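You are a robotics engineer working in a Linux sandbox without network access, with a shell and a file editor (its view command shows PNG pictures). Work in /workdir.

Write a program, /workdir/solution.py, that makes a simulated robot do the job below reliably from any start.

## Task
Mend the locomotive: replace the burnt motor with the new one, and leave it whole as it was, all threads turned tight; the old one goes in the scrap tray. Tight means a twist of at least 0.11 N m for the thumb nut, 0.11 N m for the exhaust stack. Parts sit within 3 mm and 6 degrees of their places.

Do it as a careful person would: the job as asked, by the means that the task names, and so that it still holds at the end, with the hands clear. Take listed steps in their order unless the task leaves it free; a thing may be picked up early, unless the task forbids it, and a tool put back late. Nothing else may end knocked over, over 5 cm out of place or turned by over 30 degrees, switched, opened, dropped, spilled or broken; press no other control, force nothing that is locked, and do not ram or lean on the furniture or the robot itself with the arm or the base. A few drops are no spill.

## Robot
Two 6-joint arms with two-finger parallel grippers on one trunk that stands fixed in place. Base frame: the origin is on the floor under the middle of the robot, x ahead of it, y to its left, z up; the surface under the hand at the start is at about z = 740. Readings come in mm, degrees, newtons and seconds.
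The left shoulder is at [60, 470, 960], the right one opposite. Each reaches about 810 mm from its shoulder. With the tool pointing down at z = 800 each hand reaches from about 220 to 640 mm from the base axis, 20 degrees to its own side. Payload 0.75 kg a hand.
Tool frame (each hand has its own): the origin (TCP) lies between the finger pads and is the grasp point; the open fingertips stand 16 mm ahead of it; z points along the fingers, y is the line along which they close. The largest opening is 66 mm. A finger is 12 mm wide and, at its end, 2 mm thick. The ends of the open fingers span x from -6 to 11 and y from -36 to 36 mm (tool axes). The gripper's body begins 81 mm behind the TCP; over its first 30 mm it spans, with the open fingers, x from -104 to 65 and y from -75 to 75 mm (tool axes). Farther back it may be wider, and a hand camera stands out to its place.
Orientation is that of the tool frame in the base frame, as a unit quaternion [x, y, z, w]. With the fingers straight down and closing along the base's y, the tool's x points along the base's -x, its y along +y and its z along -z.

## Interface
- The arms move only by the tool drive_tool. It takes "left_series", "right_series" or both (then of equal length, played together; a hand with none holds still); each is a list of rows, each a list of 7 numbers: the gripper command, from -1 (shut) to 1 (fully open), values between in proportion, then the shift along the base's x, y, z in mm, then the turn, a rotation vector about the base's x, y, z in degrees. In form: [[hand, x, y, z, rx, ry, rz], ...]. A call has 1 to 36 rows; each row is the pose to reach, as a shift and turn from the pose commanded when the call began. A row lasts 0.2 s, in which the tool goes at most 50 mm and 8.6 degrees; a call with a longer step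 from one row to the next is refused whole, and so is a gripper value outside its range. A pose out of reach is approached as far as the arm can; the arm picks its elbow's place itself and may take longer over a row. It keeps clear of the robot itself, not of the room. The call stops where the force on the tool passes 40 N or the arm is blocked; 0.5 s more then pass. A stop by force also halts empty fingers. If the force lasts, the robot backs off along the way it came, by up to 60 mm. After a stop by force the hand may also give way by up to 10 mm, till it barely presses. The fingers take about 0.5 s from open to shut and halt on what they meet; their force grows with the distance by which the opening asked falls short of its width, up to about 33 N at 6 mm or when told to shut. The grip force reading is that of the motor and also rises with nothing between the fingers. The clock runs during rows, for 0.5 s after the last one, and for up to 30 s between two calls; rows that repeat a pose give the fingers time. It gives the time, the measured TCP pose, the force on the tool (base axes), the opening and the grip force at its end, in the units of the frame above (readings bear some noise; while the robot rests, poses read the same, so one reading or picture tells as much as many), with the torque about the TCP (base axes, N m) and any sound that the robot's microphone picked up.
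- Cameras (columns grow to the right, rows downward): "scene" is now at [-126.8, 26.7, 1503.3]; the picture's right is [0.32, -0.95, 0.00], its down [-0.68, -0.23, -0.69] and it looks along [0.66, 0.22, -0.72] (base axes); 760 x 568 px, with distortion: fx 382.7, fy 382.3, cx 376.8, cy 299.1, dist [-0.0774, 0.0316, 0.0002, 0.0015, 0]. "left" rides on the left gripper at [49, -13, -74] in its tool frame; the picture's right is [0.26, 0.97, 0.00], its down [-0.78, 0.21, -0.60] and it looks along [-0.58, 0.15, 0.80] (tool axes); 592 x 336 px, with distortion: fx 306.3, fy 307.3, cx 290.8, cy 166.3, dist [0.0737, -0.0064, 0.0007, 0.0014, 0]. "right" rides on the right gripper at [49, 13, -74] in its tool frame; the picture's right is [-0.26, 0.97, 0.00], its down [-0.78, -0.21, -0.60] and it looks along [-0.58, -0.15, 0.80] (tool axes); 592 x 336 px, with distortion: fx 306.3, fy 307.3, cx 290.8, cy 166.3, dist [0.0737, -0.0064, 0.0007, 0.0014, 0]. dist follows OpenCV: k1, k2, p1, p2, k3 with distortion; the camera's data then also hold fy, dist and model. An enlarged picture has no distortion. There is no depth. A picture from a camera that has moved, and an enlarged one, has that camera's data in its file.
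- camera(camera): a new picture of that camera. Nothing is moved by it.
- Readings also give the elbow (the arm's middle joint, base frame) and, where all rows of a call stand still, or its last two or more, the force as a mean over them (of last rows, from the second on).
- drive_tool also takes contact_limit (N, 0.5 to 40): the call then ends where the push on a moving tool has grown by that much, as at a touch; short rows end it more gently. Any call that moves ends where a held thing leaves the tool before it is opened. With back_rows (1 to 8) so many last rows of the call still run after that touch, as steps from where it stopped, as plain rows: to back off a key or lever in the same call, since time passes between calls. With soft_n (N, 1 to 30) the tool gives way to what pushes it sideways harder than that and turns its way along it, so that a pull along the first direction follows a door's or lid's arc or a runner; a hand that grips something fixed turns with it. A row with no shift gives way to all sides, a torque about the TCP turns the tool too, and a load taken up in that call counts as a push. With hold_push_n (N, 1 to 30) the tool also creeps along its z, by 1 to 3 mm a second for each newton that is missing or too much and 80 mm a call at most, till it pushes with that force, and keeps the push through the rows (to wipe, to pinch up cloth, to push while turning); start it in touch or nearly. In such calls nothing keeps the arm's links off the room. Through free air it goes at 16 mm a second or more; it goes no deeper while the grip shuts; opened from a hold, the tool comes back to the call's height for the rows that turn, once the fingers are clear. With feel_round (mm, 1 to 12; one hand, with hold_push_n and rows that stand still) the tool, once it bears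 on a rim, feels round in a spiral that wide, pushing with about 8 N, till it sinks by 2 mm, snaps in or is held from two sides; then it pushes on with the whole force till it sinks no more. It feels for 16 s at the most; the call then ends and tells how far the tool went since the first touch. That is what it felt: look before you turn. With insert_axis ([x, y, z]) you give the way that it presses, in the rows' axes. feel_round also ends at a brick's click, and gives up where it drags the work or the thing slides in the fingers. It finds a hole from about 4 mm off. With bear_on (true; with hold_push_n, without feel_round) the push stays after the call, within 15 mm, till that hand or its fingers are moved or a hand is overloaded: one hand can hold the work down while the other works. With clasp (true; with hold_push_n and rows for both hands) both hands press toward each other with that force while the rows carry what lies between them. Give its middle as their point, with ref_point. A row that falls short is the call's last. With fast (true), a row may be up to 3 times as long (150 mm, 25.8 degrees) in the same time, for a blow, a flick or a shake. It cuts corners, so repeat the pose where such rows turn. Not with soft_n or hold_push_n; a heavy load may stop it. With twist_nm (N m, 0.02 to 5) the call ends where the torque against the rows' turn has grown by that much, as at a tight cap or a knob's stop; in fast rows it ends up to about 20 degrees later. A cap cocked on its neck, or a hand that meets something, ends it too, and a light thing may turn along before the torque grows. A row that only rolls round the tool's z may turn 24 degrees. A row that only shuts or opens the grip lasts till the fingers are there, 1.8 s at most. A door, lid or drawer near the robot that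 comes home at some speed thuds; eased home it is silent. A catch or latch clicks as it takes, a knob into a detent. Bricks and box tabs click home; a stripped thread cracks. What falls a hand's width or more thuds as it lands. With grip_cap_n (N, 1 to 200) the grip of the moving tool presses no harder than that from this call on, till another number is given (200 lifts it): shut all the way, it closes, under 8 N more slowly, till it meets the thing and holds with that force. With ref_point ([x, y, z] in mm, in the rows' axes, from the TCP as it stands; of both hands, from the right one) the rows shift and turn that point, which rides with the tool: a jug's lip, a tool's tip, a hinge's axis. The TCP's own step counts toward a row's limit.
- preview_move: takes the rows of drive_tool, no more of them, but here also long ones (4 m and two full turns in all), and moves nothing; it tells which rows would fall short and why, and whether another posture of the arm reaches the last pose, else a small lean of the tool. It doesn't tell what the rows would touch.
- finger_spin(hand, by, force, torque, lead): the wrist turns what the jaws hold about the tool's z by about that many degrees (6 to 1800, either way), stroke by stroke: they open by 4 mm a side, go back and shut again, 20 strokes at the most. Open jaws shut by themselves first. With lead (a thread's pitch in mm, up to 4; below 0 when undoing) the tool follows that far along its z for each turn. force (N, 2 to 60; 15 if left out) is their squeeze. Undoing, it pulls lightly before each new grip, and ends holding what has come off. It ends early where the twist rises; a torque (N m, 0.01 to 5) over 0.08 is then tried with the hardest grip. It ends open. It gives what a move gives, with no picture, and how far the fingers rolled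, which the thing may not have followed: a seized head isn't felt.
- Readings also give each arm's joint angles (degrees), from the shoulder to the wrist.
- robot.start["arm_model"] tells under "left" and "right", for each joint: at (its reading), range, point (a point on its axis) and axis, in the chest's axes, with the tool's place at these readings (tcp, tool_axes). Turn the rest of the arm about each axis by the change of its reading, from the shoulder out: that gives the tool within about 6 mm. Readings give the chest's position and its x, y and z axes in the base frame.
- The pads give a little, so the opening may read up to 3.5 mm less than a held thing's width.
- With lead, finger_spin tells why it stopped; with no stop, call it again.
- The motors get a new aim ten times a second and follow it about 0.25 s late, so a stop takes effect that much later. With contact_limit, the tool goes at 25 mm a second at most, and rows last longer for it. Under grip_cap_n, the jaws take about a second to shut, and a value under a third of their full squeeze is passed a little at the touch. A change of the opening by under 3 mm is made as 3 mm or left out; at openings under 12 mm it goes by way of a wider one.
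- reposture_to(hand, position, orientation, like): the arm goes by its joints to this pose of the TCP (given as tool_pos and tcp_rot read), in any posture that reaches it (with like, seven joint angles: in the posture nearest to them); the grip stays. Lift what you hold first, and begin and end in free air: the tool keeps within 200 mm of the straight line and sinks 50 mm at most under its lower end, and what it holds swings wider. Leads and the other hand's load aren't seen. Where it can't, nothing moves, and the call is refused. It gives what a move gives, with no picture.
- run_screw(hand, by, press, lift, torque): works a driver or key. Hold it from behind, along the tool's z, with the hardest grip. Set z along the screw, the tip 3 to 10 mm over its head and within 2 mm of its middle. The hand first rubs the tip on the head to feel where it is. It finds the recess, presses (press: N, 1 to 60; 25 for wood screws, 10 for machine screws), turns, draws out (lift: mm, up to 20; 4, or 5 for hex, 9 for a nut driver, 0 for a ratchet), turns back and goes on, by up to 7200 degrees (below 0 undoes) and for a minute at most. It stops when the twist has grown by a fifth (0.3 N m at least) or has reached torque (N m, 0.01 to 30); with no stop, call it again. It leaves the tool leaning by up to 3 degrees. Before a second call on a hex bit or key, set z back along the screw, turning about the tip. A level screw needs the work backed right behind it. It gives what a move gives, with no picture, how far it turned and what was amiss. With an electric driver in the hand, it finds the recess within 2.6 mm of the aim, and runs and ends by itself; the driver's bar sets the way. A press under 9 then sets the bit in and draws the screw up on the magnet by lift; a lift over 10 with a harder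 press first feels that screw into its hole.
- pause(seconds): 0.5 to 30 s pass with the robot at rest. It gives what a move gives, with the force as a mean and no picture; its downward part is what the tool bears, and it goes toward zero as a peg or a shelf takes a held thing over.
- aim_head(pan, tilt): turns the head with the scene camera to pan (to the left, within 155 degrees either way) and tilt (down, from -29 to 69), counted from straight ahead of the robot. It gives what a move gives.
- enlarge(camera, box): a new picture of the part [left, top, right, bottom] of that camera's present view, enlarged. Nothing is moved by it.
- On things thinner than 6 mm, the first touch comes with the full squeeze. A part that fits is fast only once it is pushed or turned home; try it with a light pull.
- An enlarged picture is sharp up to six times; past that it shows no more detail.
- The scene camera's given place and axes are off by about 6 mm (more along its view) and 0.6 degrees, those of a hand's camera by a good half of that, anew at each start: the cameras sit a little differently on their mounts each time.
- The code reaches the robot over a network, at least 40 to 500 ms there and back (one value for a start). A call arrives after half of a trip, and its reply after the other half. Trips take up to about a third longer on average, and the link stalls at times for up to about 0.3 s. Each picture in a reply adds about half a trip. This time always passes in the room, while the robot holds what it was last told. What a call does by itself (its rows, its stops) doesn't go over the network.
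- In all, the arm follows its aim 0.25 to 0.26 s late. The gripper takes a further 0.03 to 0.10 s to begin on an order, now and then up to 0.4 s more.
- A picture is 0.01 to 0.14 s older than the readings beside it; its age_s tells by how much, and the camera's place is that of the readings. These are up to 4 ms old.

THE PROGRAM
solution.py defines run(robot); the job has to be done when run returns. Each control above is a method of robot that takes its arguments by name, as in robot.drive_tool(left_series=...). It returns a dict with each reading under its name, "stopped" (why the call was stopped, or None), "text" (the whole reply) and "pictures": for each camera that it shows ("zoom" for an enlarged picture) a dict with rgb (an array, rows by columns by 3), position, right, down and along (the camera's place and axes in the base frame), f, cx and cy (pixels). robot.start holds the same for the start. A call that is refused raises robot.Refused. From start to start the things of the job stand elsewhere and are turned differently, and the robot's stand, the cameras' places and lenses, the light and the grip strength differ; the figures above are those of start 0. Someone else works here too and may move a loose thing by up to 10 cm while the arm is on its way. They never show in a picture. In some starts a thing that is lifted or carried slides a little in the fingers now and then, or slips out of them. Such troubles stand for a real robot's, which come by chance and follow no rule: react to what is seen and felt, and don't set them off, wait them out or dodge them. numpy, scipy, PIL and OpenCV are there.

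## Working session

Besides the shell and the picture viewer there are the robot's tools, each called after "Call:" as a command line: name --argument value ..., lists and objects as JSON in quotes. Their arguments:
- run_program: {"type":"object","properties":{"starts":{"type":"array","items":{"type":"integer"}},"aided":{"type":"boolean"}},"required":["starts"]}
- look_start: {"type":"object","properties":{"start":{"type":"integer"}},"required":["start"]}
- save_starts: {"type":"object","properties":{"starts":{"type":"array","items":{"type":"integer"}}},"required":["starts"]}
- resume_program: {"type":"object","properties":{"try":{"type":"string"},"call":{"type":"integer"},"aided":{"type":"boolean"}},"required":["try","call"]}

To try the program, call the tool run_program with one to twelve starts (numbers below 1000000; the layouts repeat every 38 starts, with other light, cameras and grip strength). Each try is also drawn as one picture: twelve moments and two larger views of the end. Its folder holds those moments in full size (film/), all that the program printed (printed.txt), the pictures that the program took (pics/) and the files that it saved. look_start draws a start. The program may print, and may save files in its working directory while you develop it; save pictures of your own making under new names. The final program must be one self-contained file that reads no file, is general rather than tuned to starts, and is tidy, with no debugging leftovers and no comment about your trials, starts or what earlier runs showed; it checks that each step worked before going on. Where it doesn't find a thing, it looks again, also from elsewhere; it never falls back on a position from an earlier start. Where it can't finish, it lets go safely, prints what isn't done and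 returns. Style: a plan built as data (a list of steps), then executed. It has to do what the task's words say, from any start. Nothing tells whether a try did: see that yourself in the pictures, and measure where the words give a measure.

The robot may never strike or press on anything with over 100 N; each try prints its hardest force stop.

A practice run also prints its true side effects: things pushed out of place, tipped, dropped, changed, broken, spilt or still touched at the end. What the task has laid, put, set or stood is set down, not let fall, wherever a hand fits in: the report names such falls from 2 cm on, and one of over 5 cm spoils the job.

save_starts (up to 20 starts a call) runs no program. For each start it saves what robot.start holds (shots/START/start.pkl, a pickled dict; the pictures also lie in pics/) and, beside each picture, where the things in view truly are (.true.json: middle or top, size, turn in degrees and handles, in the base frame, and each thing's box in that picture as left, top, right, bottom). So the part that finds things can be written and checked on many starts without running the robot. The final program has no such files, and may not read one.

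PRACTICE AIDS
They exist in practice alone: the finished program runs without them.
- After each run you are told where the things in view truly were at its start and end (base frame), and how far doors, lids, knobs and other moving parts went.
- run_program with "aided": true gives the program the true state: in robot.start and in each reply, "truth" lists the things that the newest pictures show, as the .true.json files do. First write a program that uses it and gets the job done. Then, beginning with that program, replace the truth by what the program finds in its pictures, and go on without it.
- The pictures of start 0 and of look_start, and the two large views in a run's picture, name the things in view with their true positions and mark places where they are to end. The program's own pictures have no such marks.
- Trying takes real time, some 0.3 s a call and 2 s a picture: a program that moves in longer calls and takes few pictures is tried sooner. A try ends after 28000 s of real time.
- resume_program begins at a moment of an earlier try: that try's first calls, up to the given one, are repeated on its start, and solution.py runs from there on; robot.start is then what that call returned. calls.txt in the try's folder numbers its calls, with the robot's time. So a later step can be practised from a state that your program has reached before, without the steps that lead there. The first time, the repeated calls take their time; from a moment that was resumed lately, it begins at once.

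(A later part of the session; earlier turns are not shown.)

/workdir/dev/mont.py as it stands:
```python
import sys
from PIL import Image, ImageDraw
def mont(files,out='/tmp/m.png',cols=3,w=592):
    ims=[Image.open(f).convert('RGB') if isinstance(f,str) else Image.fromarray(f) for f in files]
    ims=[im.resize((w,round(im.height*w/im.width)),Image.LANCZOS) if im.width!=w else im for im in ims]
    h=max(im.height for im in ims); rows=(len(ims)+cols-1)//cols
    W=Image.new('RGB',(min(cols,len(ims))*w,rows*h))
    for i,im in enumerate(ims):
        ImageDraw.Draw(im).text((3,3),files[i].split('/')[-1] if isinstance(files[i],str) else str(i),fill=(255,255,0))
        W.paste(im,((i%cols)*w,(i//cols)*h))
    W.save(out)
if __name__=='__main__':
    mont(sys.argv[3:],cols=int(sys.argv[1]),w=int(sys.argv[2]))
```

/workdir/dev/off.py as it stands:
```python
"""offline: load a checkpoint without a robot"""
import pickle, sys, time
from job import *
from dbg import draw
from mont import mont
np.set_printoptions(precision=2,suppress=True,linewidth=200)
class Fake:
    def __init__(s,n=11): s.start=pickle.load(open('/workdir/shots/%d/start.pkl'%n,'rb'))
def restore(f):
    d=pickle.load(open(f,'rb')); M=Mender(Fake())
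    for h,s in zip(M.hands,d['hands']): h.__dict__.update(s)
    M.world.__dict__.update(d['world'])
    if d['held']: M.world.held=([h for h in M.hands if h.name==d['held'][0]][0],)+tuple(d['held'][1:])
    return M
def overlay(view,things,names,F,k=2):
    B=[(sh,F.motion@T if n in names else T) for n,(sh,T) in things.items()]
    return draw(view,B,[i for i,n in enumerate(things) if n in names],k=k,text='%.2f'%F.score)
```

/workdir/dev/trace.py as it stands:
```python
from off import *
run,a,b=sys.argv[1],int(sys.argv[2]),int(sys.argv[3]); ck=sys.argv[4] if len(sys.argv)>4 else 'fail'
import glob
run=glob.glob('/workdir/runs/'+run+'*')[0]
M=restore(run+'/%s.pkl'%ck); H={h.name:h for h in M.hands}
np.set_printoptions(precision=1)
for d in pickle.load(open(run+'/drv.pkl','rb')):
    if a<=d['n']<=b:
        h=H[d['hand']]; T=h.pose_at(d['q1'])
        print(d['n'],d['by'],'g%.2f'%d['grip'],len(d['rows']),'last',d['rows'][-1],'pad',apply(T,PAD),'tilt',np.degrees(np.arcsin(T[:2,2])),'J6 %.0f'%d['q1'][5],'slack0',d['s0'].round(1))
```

Call:
resume_program --try "032_start11" --call 434 --aided true

```text
start 11: the program ran to its end; ended at 1200 s after 187 calls; force stops 0; side effects: lo bonnet is still touched; picture: runs/034_start11/film.png
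truly, at the start (base frame, mm): new motor middle [407.0, 303.0, 774.0], turned -78.0 degrees; engine bonnet middle [385.0, 27.0, 825.0], turned -90.0 degrees; locomotive cab middle [385.0, 123.0, 846.0], turned -90.0 degrees; exhaust stack middle [385.0, -31.0, 872.0], turned -90.0 degrees; scrap tray top [435.0, -235.0, 756.0], turned 90.0 degrees; locomotive chassis middle [385.0, 55.0, 814.0], turned -90.0 degrees; locomotive project board middle [350.0, 55.0, 760.0], turned -90.0 degrees; scrap tray middle [435.0, -235.0, 763.0], turned -90.0 degrees; locomotive leaflet middle [644.0, 68.0, 873.0], turned -96.0 degrees
truly, at the end (base frame, mm): ballast weight middle [386.0, 41.0, 829.0], turned -90.0 degrees; engine bonnet middle [387.0, 27.0, 831.0], turned -91.0 degrees; locomotive cab middle [294.0, 273.0, 804.0], turned -90.0 degrees; thumb nut middle [385.0, 74.0, 840.0], turned 23.0 degrees; exhaust stack middle [291.0, -155.0, 768.0], turned -106.0 degrees; burnt motor middle [438.0, -235.0, 778.0], turned 69.0 degrees; scrap tray top [435.0, -235.0, 756.0], turned 90.0 degrees; locomotive chassis middle [385.0, 56.0, 814.0], turned -90.0 degrees; locomotive project board middle [350.0, 55.0, 760.0], turned -90.0 degrees; locomotive leaflet middle [644.0, 68.0, 873.0], turned -96.0 degrees; scrap tray middle [435.0, -235.0, 763.0], turned -90.0 degrees; green t-shirt middle [551.0, -547.0, 776.0], its own corners (two of the hem, then the upper outer ends) [[631.0, -550.0, 743.0], [556.0, -569.0, 741.0], [533.0, -447.0, 741.0], [611.0, -618.0, 743.0]], the middle of its top edge [458.0, -493.0, 742.0], 17% lying open
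```

```bash
cd /workdir; cat runs/034_start11/out.txt | cut -c1-330
```

```text
STEP 9 screw_on front nut
   screwing front nut left lean 0.0 stretch 574
   screwing front nut left lean 0.0 stretch 574
   438 take/sight front nut x [-0.7 -1.3 -0.6 -0.   0.  -0.1] s0.60 n78
   440 take/sight front nut x [-0.3  0.2 -0.5 -0.   0.  -0.1] s0.60 n76
   446 shut gap 17.6 pad [-64.4 357.2 760.9] tilt [ 0.9 -0.7]
   viewpoint [0. 0.]
   454 take_bearings/sight_loco loco x [ 0.4 -0.6 -0.8  0.2  0.1  0.3] s0.59 n316
   454 sight_held/sight front nut x [ 0.5 -0.6 -1.8 -0.  -0.  -0. ] s0.43 n69
   457 take_bearings/sight_loco loco x [-0.2  0.2 -0.2 -0.  -0.   0. ] s0.62 n311
   457 sight_held/sight front nut x [-0.2  0.4 -0.8 -0.  -0.  -0. ] s0.51 n66
   459 ease x2 miss [ 0.1  0.3 -1.4]
   462 plumb x3 miss [ 1.4 -1.6  7.1]
   463 press (4, 1.2) {} foot [  0.8 -46.4 847.1] F [-3.0, 4.5, 6.1] | 
   STOP 464 drive_tool stopped in row 6 (left hand): it sank and bears again, or is held from two sides; the commanded pose is now the measured one
   464 press (6, 1.2) {'feel_round': 3} foot [ -0.2 -48.  840.2] F [3.7, -4.4, 2.9] | the left tool went since the first touch: [-0.5, -2.0, -6.9] / stopped in row 6 (left hand): it sank and bears again, or is held from two sides; the commanded pose is now the measured one
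   465 rolled to -147 gap 17.6 pad [  3.3 -48.  853.5] tilt [0.9 2.7] M 0.07
   471 rolled to -146 gap 18.7 pad [ -2.  -46.8 845.5] tilt [-0.7  0.5] M 0.12
   476 rolled to -145 gap 17.6 pad [ -1.8 -47.  844.2] tilt [-0.1  0.1] M 0.08
   482 rolled to -146 gap 18.7 pad [ -1.8 -47.1 844.3] tilt [-0.6  0.6] M 0.09
   487 ease x3 miss [ 0.1 -0.4  1.2]
   489 rolled to -145 gap 17.6 pad [ -1.7 -46.4 845.9] tilt [-0.8  1.3] M 0.06
   495 rolled to -145 gap 18.7 pad [  0.9 -48.3 845.5] tilt [0.4 2.2] M 0.1
   501 rolled to -146 gap 17.6 pad [ -2.4 -46.5 844.6] tilt [-0.8  0.5] M 0.13
   506 ease x3 miss [ 0.6 -0.2  0.6]
   STOP 508 drive_tool stopped in row 16 (left hand): the torque grew by the amount asked; the commanded pose is now the measured one
   508 rolled to -96 gap 17.6 pad [ -0.3 -47.1 845.4] tilt [-0.7  0.9] M -0.25
   513 check_fitted/confirm front nut x [-0.6 -0.1 -0.   0.   0.  -0. ] s0.65 n72
   at [  0. -46. 834.] | true thumb nut [  0. -46. 840.] y-37 t0
== saved s9 call 516 t 960.5 real 163
STEP 10 screw_on rear nut
   screwing rear nut left lean 0.0 stretch 525
   screwing rear nut left lean 0.0 stretch 525
   520 take/sight rear nut x [ 0.4 -1.1 -0.2  0.   0.  -0.2] s0.56 n76
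   525 shut gap 18.7 pad [-109.1  104.   760.8] tilt [ 0.1 -0.4]
   viewpoint [  0. -65.]
   532 take_bearings/sight_loco loco x [ 1.  -0.6  0.8 -0.3  0.9 -0.2] s0.54 n352
   532 sight_held/sight rear nut x [ 1.3  0.7  0.2  0.  -0.   0. ] s0.41 n82
   535 take_bearings/sight_loco loco x [-0.1 -0.1 -0.3  0.1  0.1  0. ] s0.65 n296
   535 sight_held/sight rear nut x [ 0.1  0.2 -0.1  0.   0.   0. ] s0.49 n82
   538 ease x3 miss [ 0.   0.1 -3.1]
   541 plumb x3 miss [ 1.1 -1.   5.4]
   542 press (4, 1.2) {} foot [  0.9  16.9 845. ] F [-0.3, 0.7, 3.8] | 
   STOP 543 drive_tool stopped in row 6 (left hand): it sank and bears again, or is held from two sides; the commanded pose is now the measured one
   543 press (6, 1.2) {'feel_round': 3} foot [ -1.4  17.5 838.4] F [-0.9, 1.3, 0.0] | the left tool went since the first touch: [-2.1, 0.8, -6.5] / stopped in row 6 (left hand): it sank and bears again, or is held from two sides; the commanded pose is now the measured one
   544 rolled to -147 gap 17.6 pad [  2.7  16.2 848.5] tilt [0.9 0.9] M 0.07
   549 rolled to -147 gap 18.7 pad [ -0.9  18.2 843.8] tilt [-0.1 -0.1] M 0.12
   553 rolled to -147 gap 17.6 pad [  0.2  17.5 844.1] tilt [-0.   0.1] M 0.1
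   558 rolled to -146 gap 18.7 pad [ -2.   18.  844.1] tilt [-0.7  0.8] M 0.12
   563 rolled to -147 gap 17.6 pad [ -2.6  18.2 844.2] tilt [-0.7  0.7] M 0.1
   567 rolled to -147 gap 18.7 pad [ -0.8  17.6 843.4] tilt [-0.2  0.2] M 0.09
   571 rolled to -147 gap 17.6 pad [ -0.3  17.5 843.8] tilt [-0.   0.2] M 0.05
   STOP 576 drive_tool stopped in row 15 (left hand): the torque grew by the amount asked; the commanded pose is now the measured one
   576 rolled to -83 gap 17.6 pad [ -2.7  16.  844. ] tilt [-0.5  0. ] M -0.36
   581 check_fitted/confirm rear nut x [-0.5 -0.  -0.  -0.   0.  -0.1] s0.63 n73
   at [  0.  18. 834.] | true thumb nut [  0. -46. 840.] y-37 t0
== saved s10 call 584 t 1122.8 real 318
STEP 11 put_on bonnet
   plan bonnet left pitch 0 J6 [154, 143] stretch [493, 555] to [  0.  -28.1 794. ] lean [ 0.1 -0. ] [0. 0.]
   588 take/sight bonnet x [-0.5 -0.6  0.8 -0.2 -0.2 -0.5] s0.66 n161
   597 shut gap 51.1 pad [-108.7  -28.5  793.5] tilt [ 0.1 -0.1]
   viewpoint [-65. -65.]
   604 take_bearings/sight_loco loco x [-0.1  0.9  0.7 -0.3 -0.8 -0.1] s0.54 n163
   604 sight_held/sight bonnet x [-0.5 -1.4  1.  -0.3 -0.3  0. ] s0.57 n267
   607 take_bearings/sight_loco loco x [-1.1 -0.  -0.5  0.   0.  -0. ] s0.00 n0
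   607 sight_held/sight bonnet x [ 0.   0.2 -0.1 -0.  -0.1 -0. ] s0.79 n268
   613 ease x6 miss [-0.  -0.   2.4]
   619 plumb x6 miss [-0.8 -2.3  7. ]
   620 press (4, 1.2) {} foot [  0.9 -31.5 801. ] F [2.8, -5.5, 4.2] | 
   621 press (6, 1.2) {'feel_round': 3} foot [  0.2 -30.8 800.7] F [-2.5, 1.0, 5.4] | the left tool went since the first touch: [-0.6, 0.7, -0.4]
Traceback (most recent call last):
  File "/workdir/dev/harness.py", line 95, in run
    try: f(robot)
         ~^^^^^^^
  File "solution.py", line 5, in run
    R,M=begin(robot,'/workdir/runs/032_start11/s8.pkl'); steps(9,14)
                                                         ~~~~~^^^^^^
  File "/workdir/dev/harness.py", line 91, in steps
    getattr(M,action.__name__)(name); M.rest(); M.world.survey()
    ~~~~~~~~~~~~~~~~~~~~~~~~~~^^^^^^
  File "/workdir/dev/job.py", line 378, in put_on
    self.seat(end)
    ~~~~~~~~~^^^^^
  File "/workdir/dev/job.py", line 336, in seat
    raise Trouble(f"the {name} does not go home")
arm.Trouble: the bonnet does not go home

== saved fail call 621 t 1199.4 real 395
```

View /workdir/runs/034_start11/film.png

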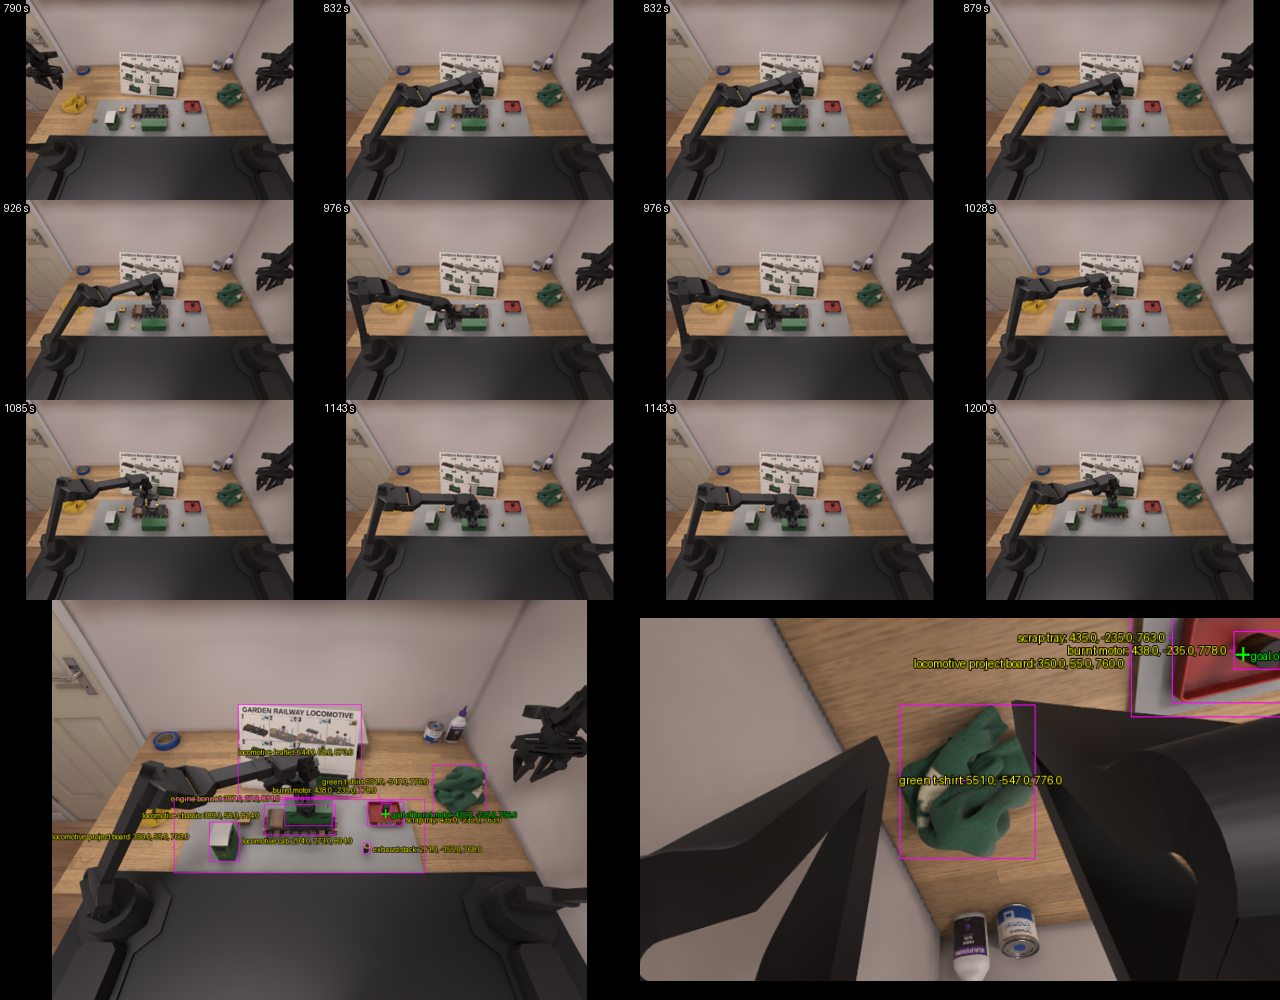

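```bash
cd /workdir; ls runs/034_start11/ov | head -40; python dev/mont.py 3 1770 runs/033_start11/ov/0458*nut* runs/034_start11/ov/0454*nut* runs/034_start11/ov/0457*nut* runs/034_start11/ov/0535*nut* runs/034_start11/ov/0604*loco* runs/034_start11/ov/0607*bonnet*; cd dev; python trace.py 034 440 466
```

```text
0438_1_frontnut.jpg
0440_2_frontnut.jpg
0454_3_loco.jpg
0454_4_frontnut.jpg
0457_5_loco.jpg
0457_6_frontnut.jpg
0513_7_frontnut.jpg
0520_8_rearnut.jpg
0532_0_rearnut.jpg
0532_9_loco.jpg
0535_1_loco.jpg
0535_2_rearnut.jpg
0581_3_rearnut.jpg
0588_4_bonnet.jpg
0604_5_loco.jpg
0604_6_bonnet.jpg
0607_7_loco.jpg
0607_8_bonnet.jpg
441 steer g-0.03 4 last [ -3.5  -0.  -13.2   0.    0.    0. ] pad [-67.7 358.  780.8] tilt [ 1.2 -0.3] J6 13 slack0 [ 0.3 -0.4  0.4  0.  -0.1 -0. ]
442 steer g-0.03 3 last [8.9 2.  2.3 0.  0.  0. ] pad [-66.1 358.  780.4] tilt [ 0.4 -0.2] J6 13 slack0 [ 0.3  0.5  0.5 -0.1 -0.1  0.2]
443 steer g-0.03 3 last [-6.9  0.9 -9.3  0.   0.   0. ] pad [-65.8 358.  774.2] tilt [ 1.1 -0.4] J6 13 slack0 [-0.3  0.5 -0.5 -0.1  0.1 -0.3]
444 steer g-0.03 2 last [-0.1  1.1 -7.2  0.   0.   0. ] pad [-66.3 358.7 767. ] tilt [ 1.  -0.5] J6 12 slack0 [-0.2  0.5  0.5  0.1 -0.1 -0.3]
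445 steer g-0.03 2 last [-0.5 -3.4 -6.6  0.   0.   0. ] pad [-65.8 358.1 761.1] tilt [ 1.1 -0.6] J6 12 slack0 [-0.3  0.5  0.5  0.1 -0.1 -0.3]
446 g g-1.00 1 last [0. 0. 0. 0. 0. 0.] pad [-66.5 357.9 760.4] tilt [ 1.  -0.6] J6 12 slack0 [ 0.3  0.5  0.5  0.1 -0.1  0.2]
447 steer g-1.00 4 last [11.1  0.9 10.6  0.   0.   0. ] pad [-65.6 357.9 764.4] tilt [-0.8 -0.1] J6 12 slack0 [ 0.2  0.5  0.5  0.1 -0.1  0.3]
448 steer g-1.00 3 last [-8.9 -0.1  4.4  0.   0.   0. ] pad [-66.4 358.5 770.2] tilt [ 0.1 -0.2] J6 12 slack0 [-0.3 -0.5 -0.5 -0.1  0.1  0.1]
449 steer g-1.00 3 last [ 7.5 -2.8  8.6  0.   0.   0. ] pad [-65.6 358.4 776.4] tilt [-0.7  0. ] J6 13 slack0 [ 0.1 -0.5  0.5 -0.1  0.1  0.3]
450 move g-1.00 1 last [-7.9  0.9  6.2 -0.5 -0.9 -0.5] pad [-67.1 356.9 785.3] tilt [ 0.8 -0.7] J6 12 slack0 [ 0.3 -0.5 -0.5 -0.1  0.1  0.3]
451 move g-1.00 4 last [  2.3  -2.9 110.   -0.8  -0.5  -0.5] pad [-67.8 358.7 890.6] tilt [ 0.9 -0.2] J6 14 slack0 [ 0.2 -0.5  0.5 -0.  -0.2 -0.2]
452 move g-1.00 13 last [  54.7 -399.1   -1.8    0.8    5.7   88.3] pad [ -4.6 -47.2 887.9] tilt [1.3 1.2] J6 147 slack0 [ 0.2 -0.4 -0.5  0.   0.1 -0. ]
453 move g-1.00 1 last [  4.7   5.5 -17.3   0.3   0.8   0.9] pad [ -0.  -45.  875.6] tilt [0.9 1. ] J6 147 slack0 [ 0.1  0.9 -0.5 -0.   0.2  0.3]
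455 move g-1.00 1 last [-3.7 -6.7  6.8 -0.2 -0.4 -0.5] pad [ -1.8 -46.  876.5] tilt [0.7 1.3] J6 147 slack0 [-0.2  0.9  0.5  0.1 -0.1  0.1]
456 move g-1.00 1 last [ -0.2   3.2 -13.    0.6   0.3  -0.6] pad [ -1.  -47.1 869.9] tilt [0.8 1.4] J6 147 slack0 [ 0.3  0.8 -0.5 -0.1  0.1  0.2]
458 steer g-1.00 2 last [-1.6 -0.7 -7.7  0.   0.   0. ] pad [ -1.8 -46.4 862.5] tilt [0.7 1.4] J6 147 slack0 [ 0.2  0.6  0.5 -0.1 -0.2 -0.3]
459 steer g-1.00 2 last [ 5.3  3.8 -0.6  0.   0.   0. ] pad [ -1.  -45.6 860.8] tilt [0.7 1.5] J6 147 slack0 [ 0.3  0.8  0.5 -0.1 -0.1 -0.2]
460 steer g-1.00 2 last [-5.1 -3.7 -4.4  0.   0.   0. ] pad [ -0.1 -46.2 858.4] tilt [0.8 1.4] J6 147 slack0 [-0.3  0.7  0.5 -0.1 -0.1 -0.3]
461 steer g-1.00 1 last [-1.   0.1 -3.4  0.   0.   0. ] pad [  0.1 -46.3 858.3] tilt [1.  1.2] J6 147 slack0 [ 0.3  0.8  0.5 -0.1 -0.1  0.3]
462 steer g-1.00 2 last [-1.2  0.4 -7.1  0.   0.   0. ] pad [  0.2 -47.2 857.8] tilt [1.4 0.6] J6 147 slack0 [ 0.3  0.8  0.5 -0.  -0.1  0.3]
463 g g-1.00 6 last [0. 0. 0. 0. 0. 0.] pad [ -0.4 -46.1 858.4] tilt [1.3 0.9] J6 147 slack0 [ 0.3  0.8  0.5 -0.  -0.1  0.2]
464 g g-1.00 6 last [0. 0. 0. 0. 0. 0.] pad [ -1.2 -48.  851.5] tilt [0.2 2. ] J6 146 slack0 [ 0.3  0.8  0.5  0.1 -0.1  0.2]
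465 sweep g-1.00 18 last [-0.4 -4.4 16.9  0.8 -0.4 65.5] pad [  2.2 -47.6 852.1] tilt [1. 3.] J6 -147 slack0 [-0.   0.8  0.5 -0.  -0.  -0. ]
466 g g-0.03 1 last [0. 0. 0. 0. 0. 0.] pad [  2.  -47.2 855.2] tilt [1.2 3. ] J6 -147 slack0 [-0.  -0.9  0.5  0.1 -0.2 -0.3]
```

View /tmp/m.png

```text
read_image /tmp/m.png failed: ret.returncode=1, ret.stderr=b'convert: the picture is 5310x2010 pixels; each side may be at most 4096\n'
```

```bash
cd /workdir; cat dev/mont.py; python dev/mont.py 3 592 runs/033_start11/ov/0458*nut* runs/034_start11/ov/0454*nut* runs/034_start11/ov/0457*nut* runs/034_start11/ov/0535*nut* runs/034_start11/ov/0604*loco* runs/034_start11/ov/0607*bonnet*
```

```text
import sys
from PIL import Image, ImageDraw
def mont(files,out='/tmp/m.png',cols=3,w=592):
    ims=[Image.open(f).convert('RGB') if isinstance(f,str) else Image.fromarray(f) for f in files]
    ims=[im.resize((w,round(im.height*w/im.width)),Image.LANCZOS) if im.width!=w else im for im in ims]
    h=max(im.height for im in ims); rows=(len(ims)+cols-1)//cols
    W=Image.new('RGB',(min(cols,len(ims))*w,rows*h))
    for i,im in enumerate(ims):
        ImageDraw.Draw(im).text((3,3),files[i].split('/')[-1] if isinstance(files[i],str) else str(i),fill=(255,255,0))
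        W.paste(im,((i%cols)*w,(i//cols)*h))
    W.save(out)
if __name__=='__main__':
    mont(sys.argv[3:],cols=int(sys.argv[1]),w=int(sys.argv[2]))
```

View /tmp/m.png

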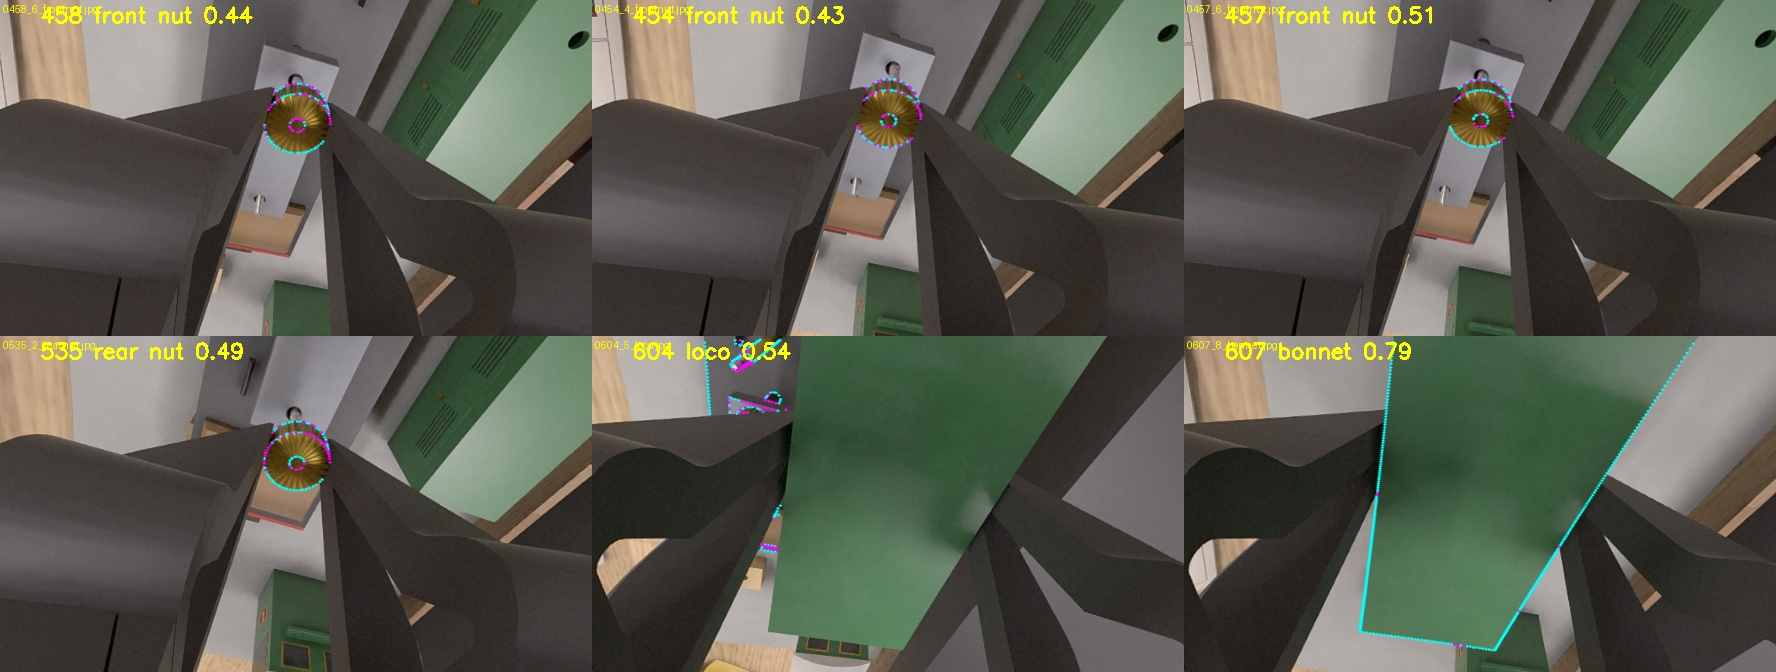

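```bash
cd /workdir; grep -rhoi "stopped[^\"]\{0,200\}" runs/*/printed.txt runs/*/out.txt 2>/dev/null | sed 's/row [0-9]*/row N/; s/[0-9.]\+ N/X N/' | cut -c1-200 | sort | uniq -c | sort -rn | head -20; grep -E "^(STEP|==)" runs/032_start11/out.txt; cat dev/dbg.py
```

```text
      7 stopped in row N (left hand): the force on the tool passed its limit at X N (the readings are from after the stop); the commanded pose is now the measured one
      4 stopped: the arm has no room for the strokes
      4 stopped in row N (left hand): it sank and bears again, or is held from two sides; the commanded pose is now the measured one
      3 stopped in row N (left hand): the arm was blocked (hand on something outside); the commanded pose is now the measured one
      2 stopped in row N (right hand): the arm was blocked (hand on something outside); the commanded pose is now the measured one
      2 stopped in row N (left hand): the torque grew by the amount asked; the commanded pose is now the measured one
      2 stopped in row N (left hand): the held thing left the tool; the commanded pose is now the measured one
      1 stopped': None, 'text': 
      1 stopped', 'text', 'taken', 'truth', 'pictures']
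      1 stopped in row N (right hand): the force on the tool passed its limit at X N (the readings are from after the stop); the commanded pose is now the measured one
      1 stopped in row N (right hand): the arm was blocked; the commanded pose is now the measured one
      1 stopped None
== saved ready call 27 t 54.4 real 50
STEP 0 set_aside cab
== saved s0 call 55 t 95.6 real 87
STEP 1 set_aside stack
== saved s1 call 119 t 222.2 real 222
STEP 2 set_aside bonnet
== saved s2 call 147 t 268.8 real 255
STEP 3 set_aside rear nut
== saved s3 call 216 t 413.6 real 394
STEP 4 set_aside front nut
== saved s4 call 287 t 558.4 real 671
STEP 5 set_aside ballast
== saved s5 call 313 t 601.6 real 743
STEP 6 scrap burnt motor
== saved s6 call 344 t 654.0 real 831
STEP 7 put_on new motor
== saved s7 call 383 t 714.0 real 928
STEP 8 put_on ballast
== saved s8 call 434 t 787.6 real 1033
STEP 9 screw_on front nut
== saved fail call 470 t 851.1 real 1110
import json, pickle, cv2, numpy as np
from PIL import Image
from vis import *
from mont import mont
np.set_printoptions(precision=2,suppress=True,linewidth=200)
def load(f):
    d=json.load(open(f.replace('.png','.json'))); d['rgb']=np.asarray(Image.open(f).convert('RGB')); return View(d)
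def draw(view,bodies,wanted,k=2,gamma=0.7,text=''):
    im=cv2.resize((255*(view.rgb/255.)**gamma).astype('uint8'),None,fx=k,fy=k,interpolation=cv2.INTER_CUBIC)
    P,n,s,_=outline(view,bodies,wanted,3)
    if len(P):
        u=view.project(P); g,q=search_edges(view,u,n,s,2)
        for a,gg,qq in zip(u,g,q):
            c=(0,255,255) if qq>0.3 and abs(gg)<0.8 else (255,0,255)
            cv2.circle(im,tuple(np.round(((a+.5)*k-.5)*8).astype(int)),6,c,-1,cv2.LINE_AA,3)
    cv2.putText(im,text,(40,22),0,0.7,(255,255,0),2)
    return im
def calls(run):
    """(picture file, last readings) in order"""
    import glob
    d=pickle.load(open(run+'/log.pkl','rb'))
    files=sorted(f for f in glob.glob(run+'/pics/*.png') if '/000_' not in f)
    out=[]; last=d['start']
    for name,kw,r,cmd,pics in d['log']:
        if 'left_tool_pos' in r: last=r
        if pics: out.append((kw['camera'],last,r))
    files=files[-len(out):] if out else []
    return [(f,)+o for f,o in zip(files,out)]
def shots(n):
    import glob
    S=pickle.load(open(glob.glob('/workdir/runs/%03d_*/shots.pkl'%n)[0],'rb'))
    for s in S: s['view']=View(s['pic']); s['view'].pose=s['pose']
    return S
def ortho(v,z,xr,yr,k=6,g=.7):
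    xs=np.arange(xr[1],xr[0],-1/k); ys=np.arange(yr[1],yr[0],-1/k)
    P=np.stack([*np.meshgrid(xs,ys,indexing='ij'),np.full((len(xs),len(ys)),z)],-1)
    u=v.project(P).astype(np.float32); im=cv2.remap((255*(v.rgb/255.)**g).astype('uint8'),u[...,0],u[...,1],cv2.INTER_CUBIC)
    for y in range(int(yr[0])//10*10+10,int(yr[1]),10):
        c=int((yr[1]-y)*k); im[::4,c]=(0,255,255); cv2.putText(im,str(y),(c+2,im.shape[0]-5),0,.4,(255,255,0),1)
    for x in range(int(xr[0])//10*10+10,int(xr[1]),10):
        r=int((xr[1]-x)*k); im[r,::4]=(0,255,255); cv2.putText(im,str(x),(2,r-2),0,.4,(255,255,0),1)
    return im
```

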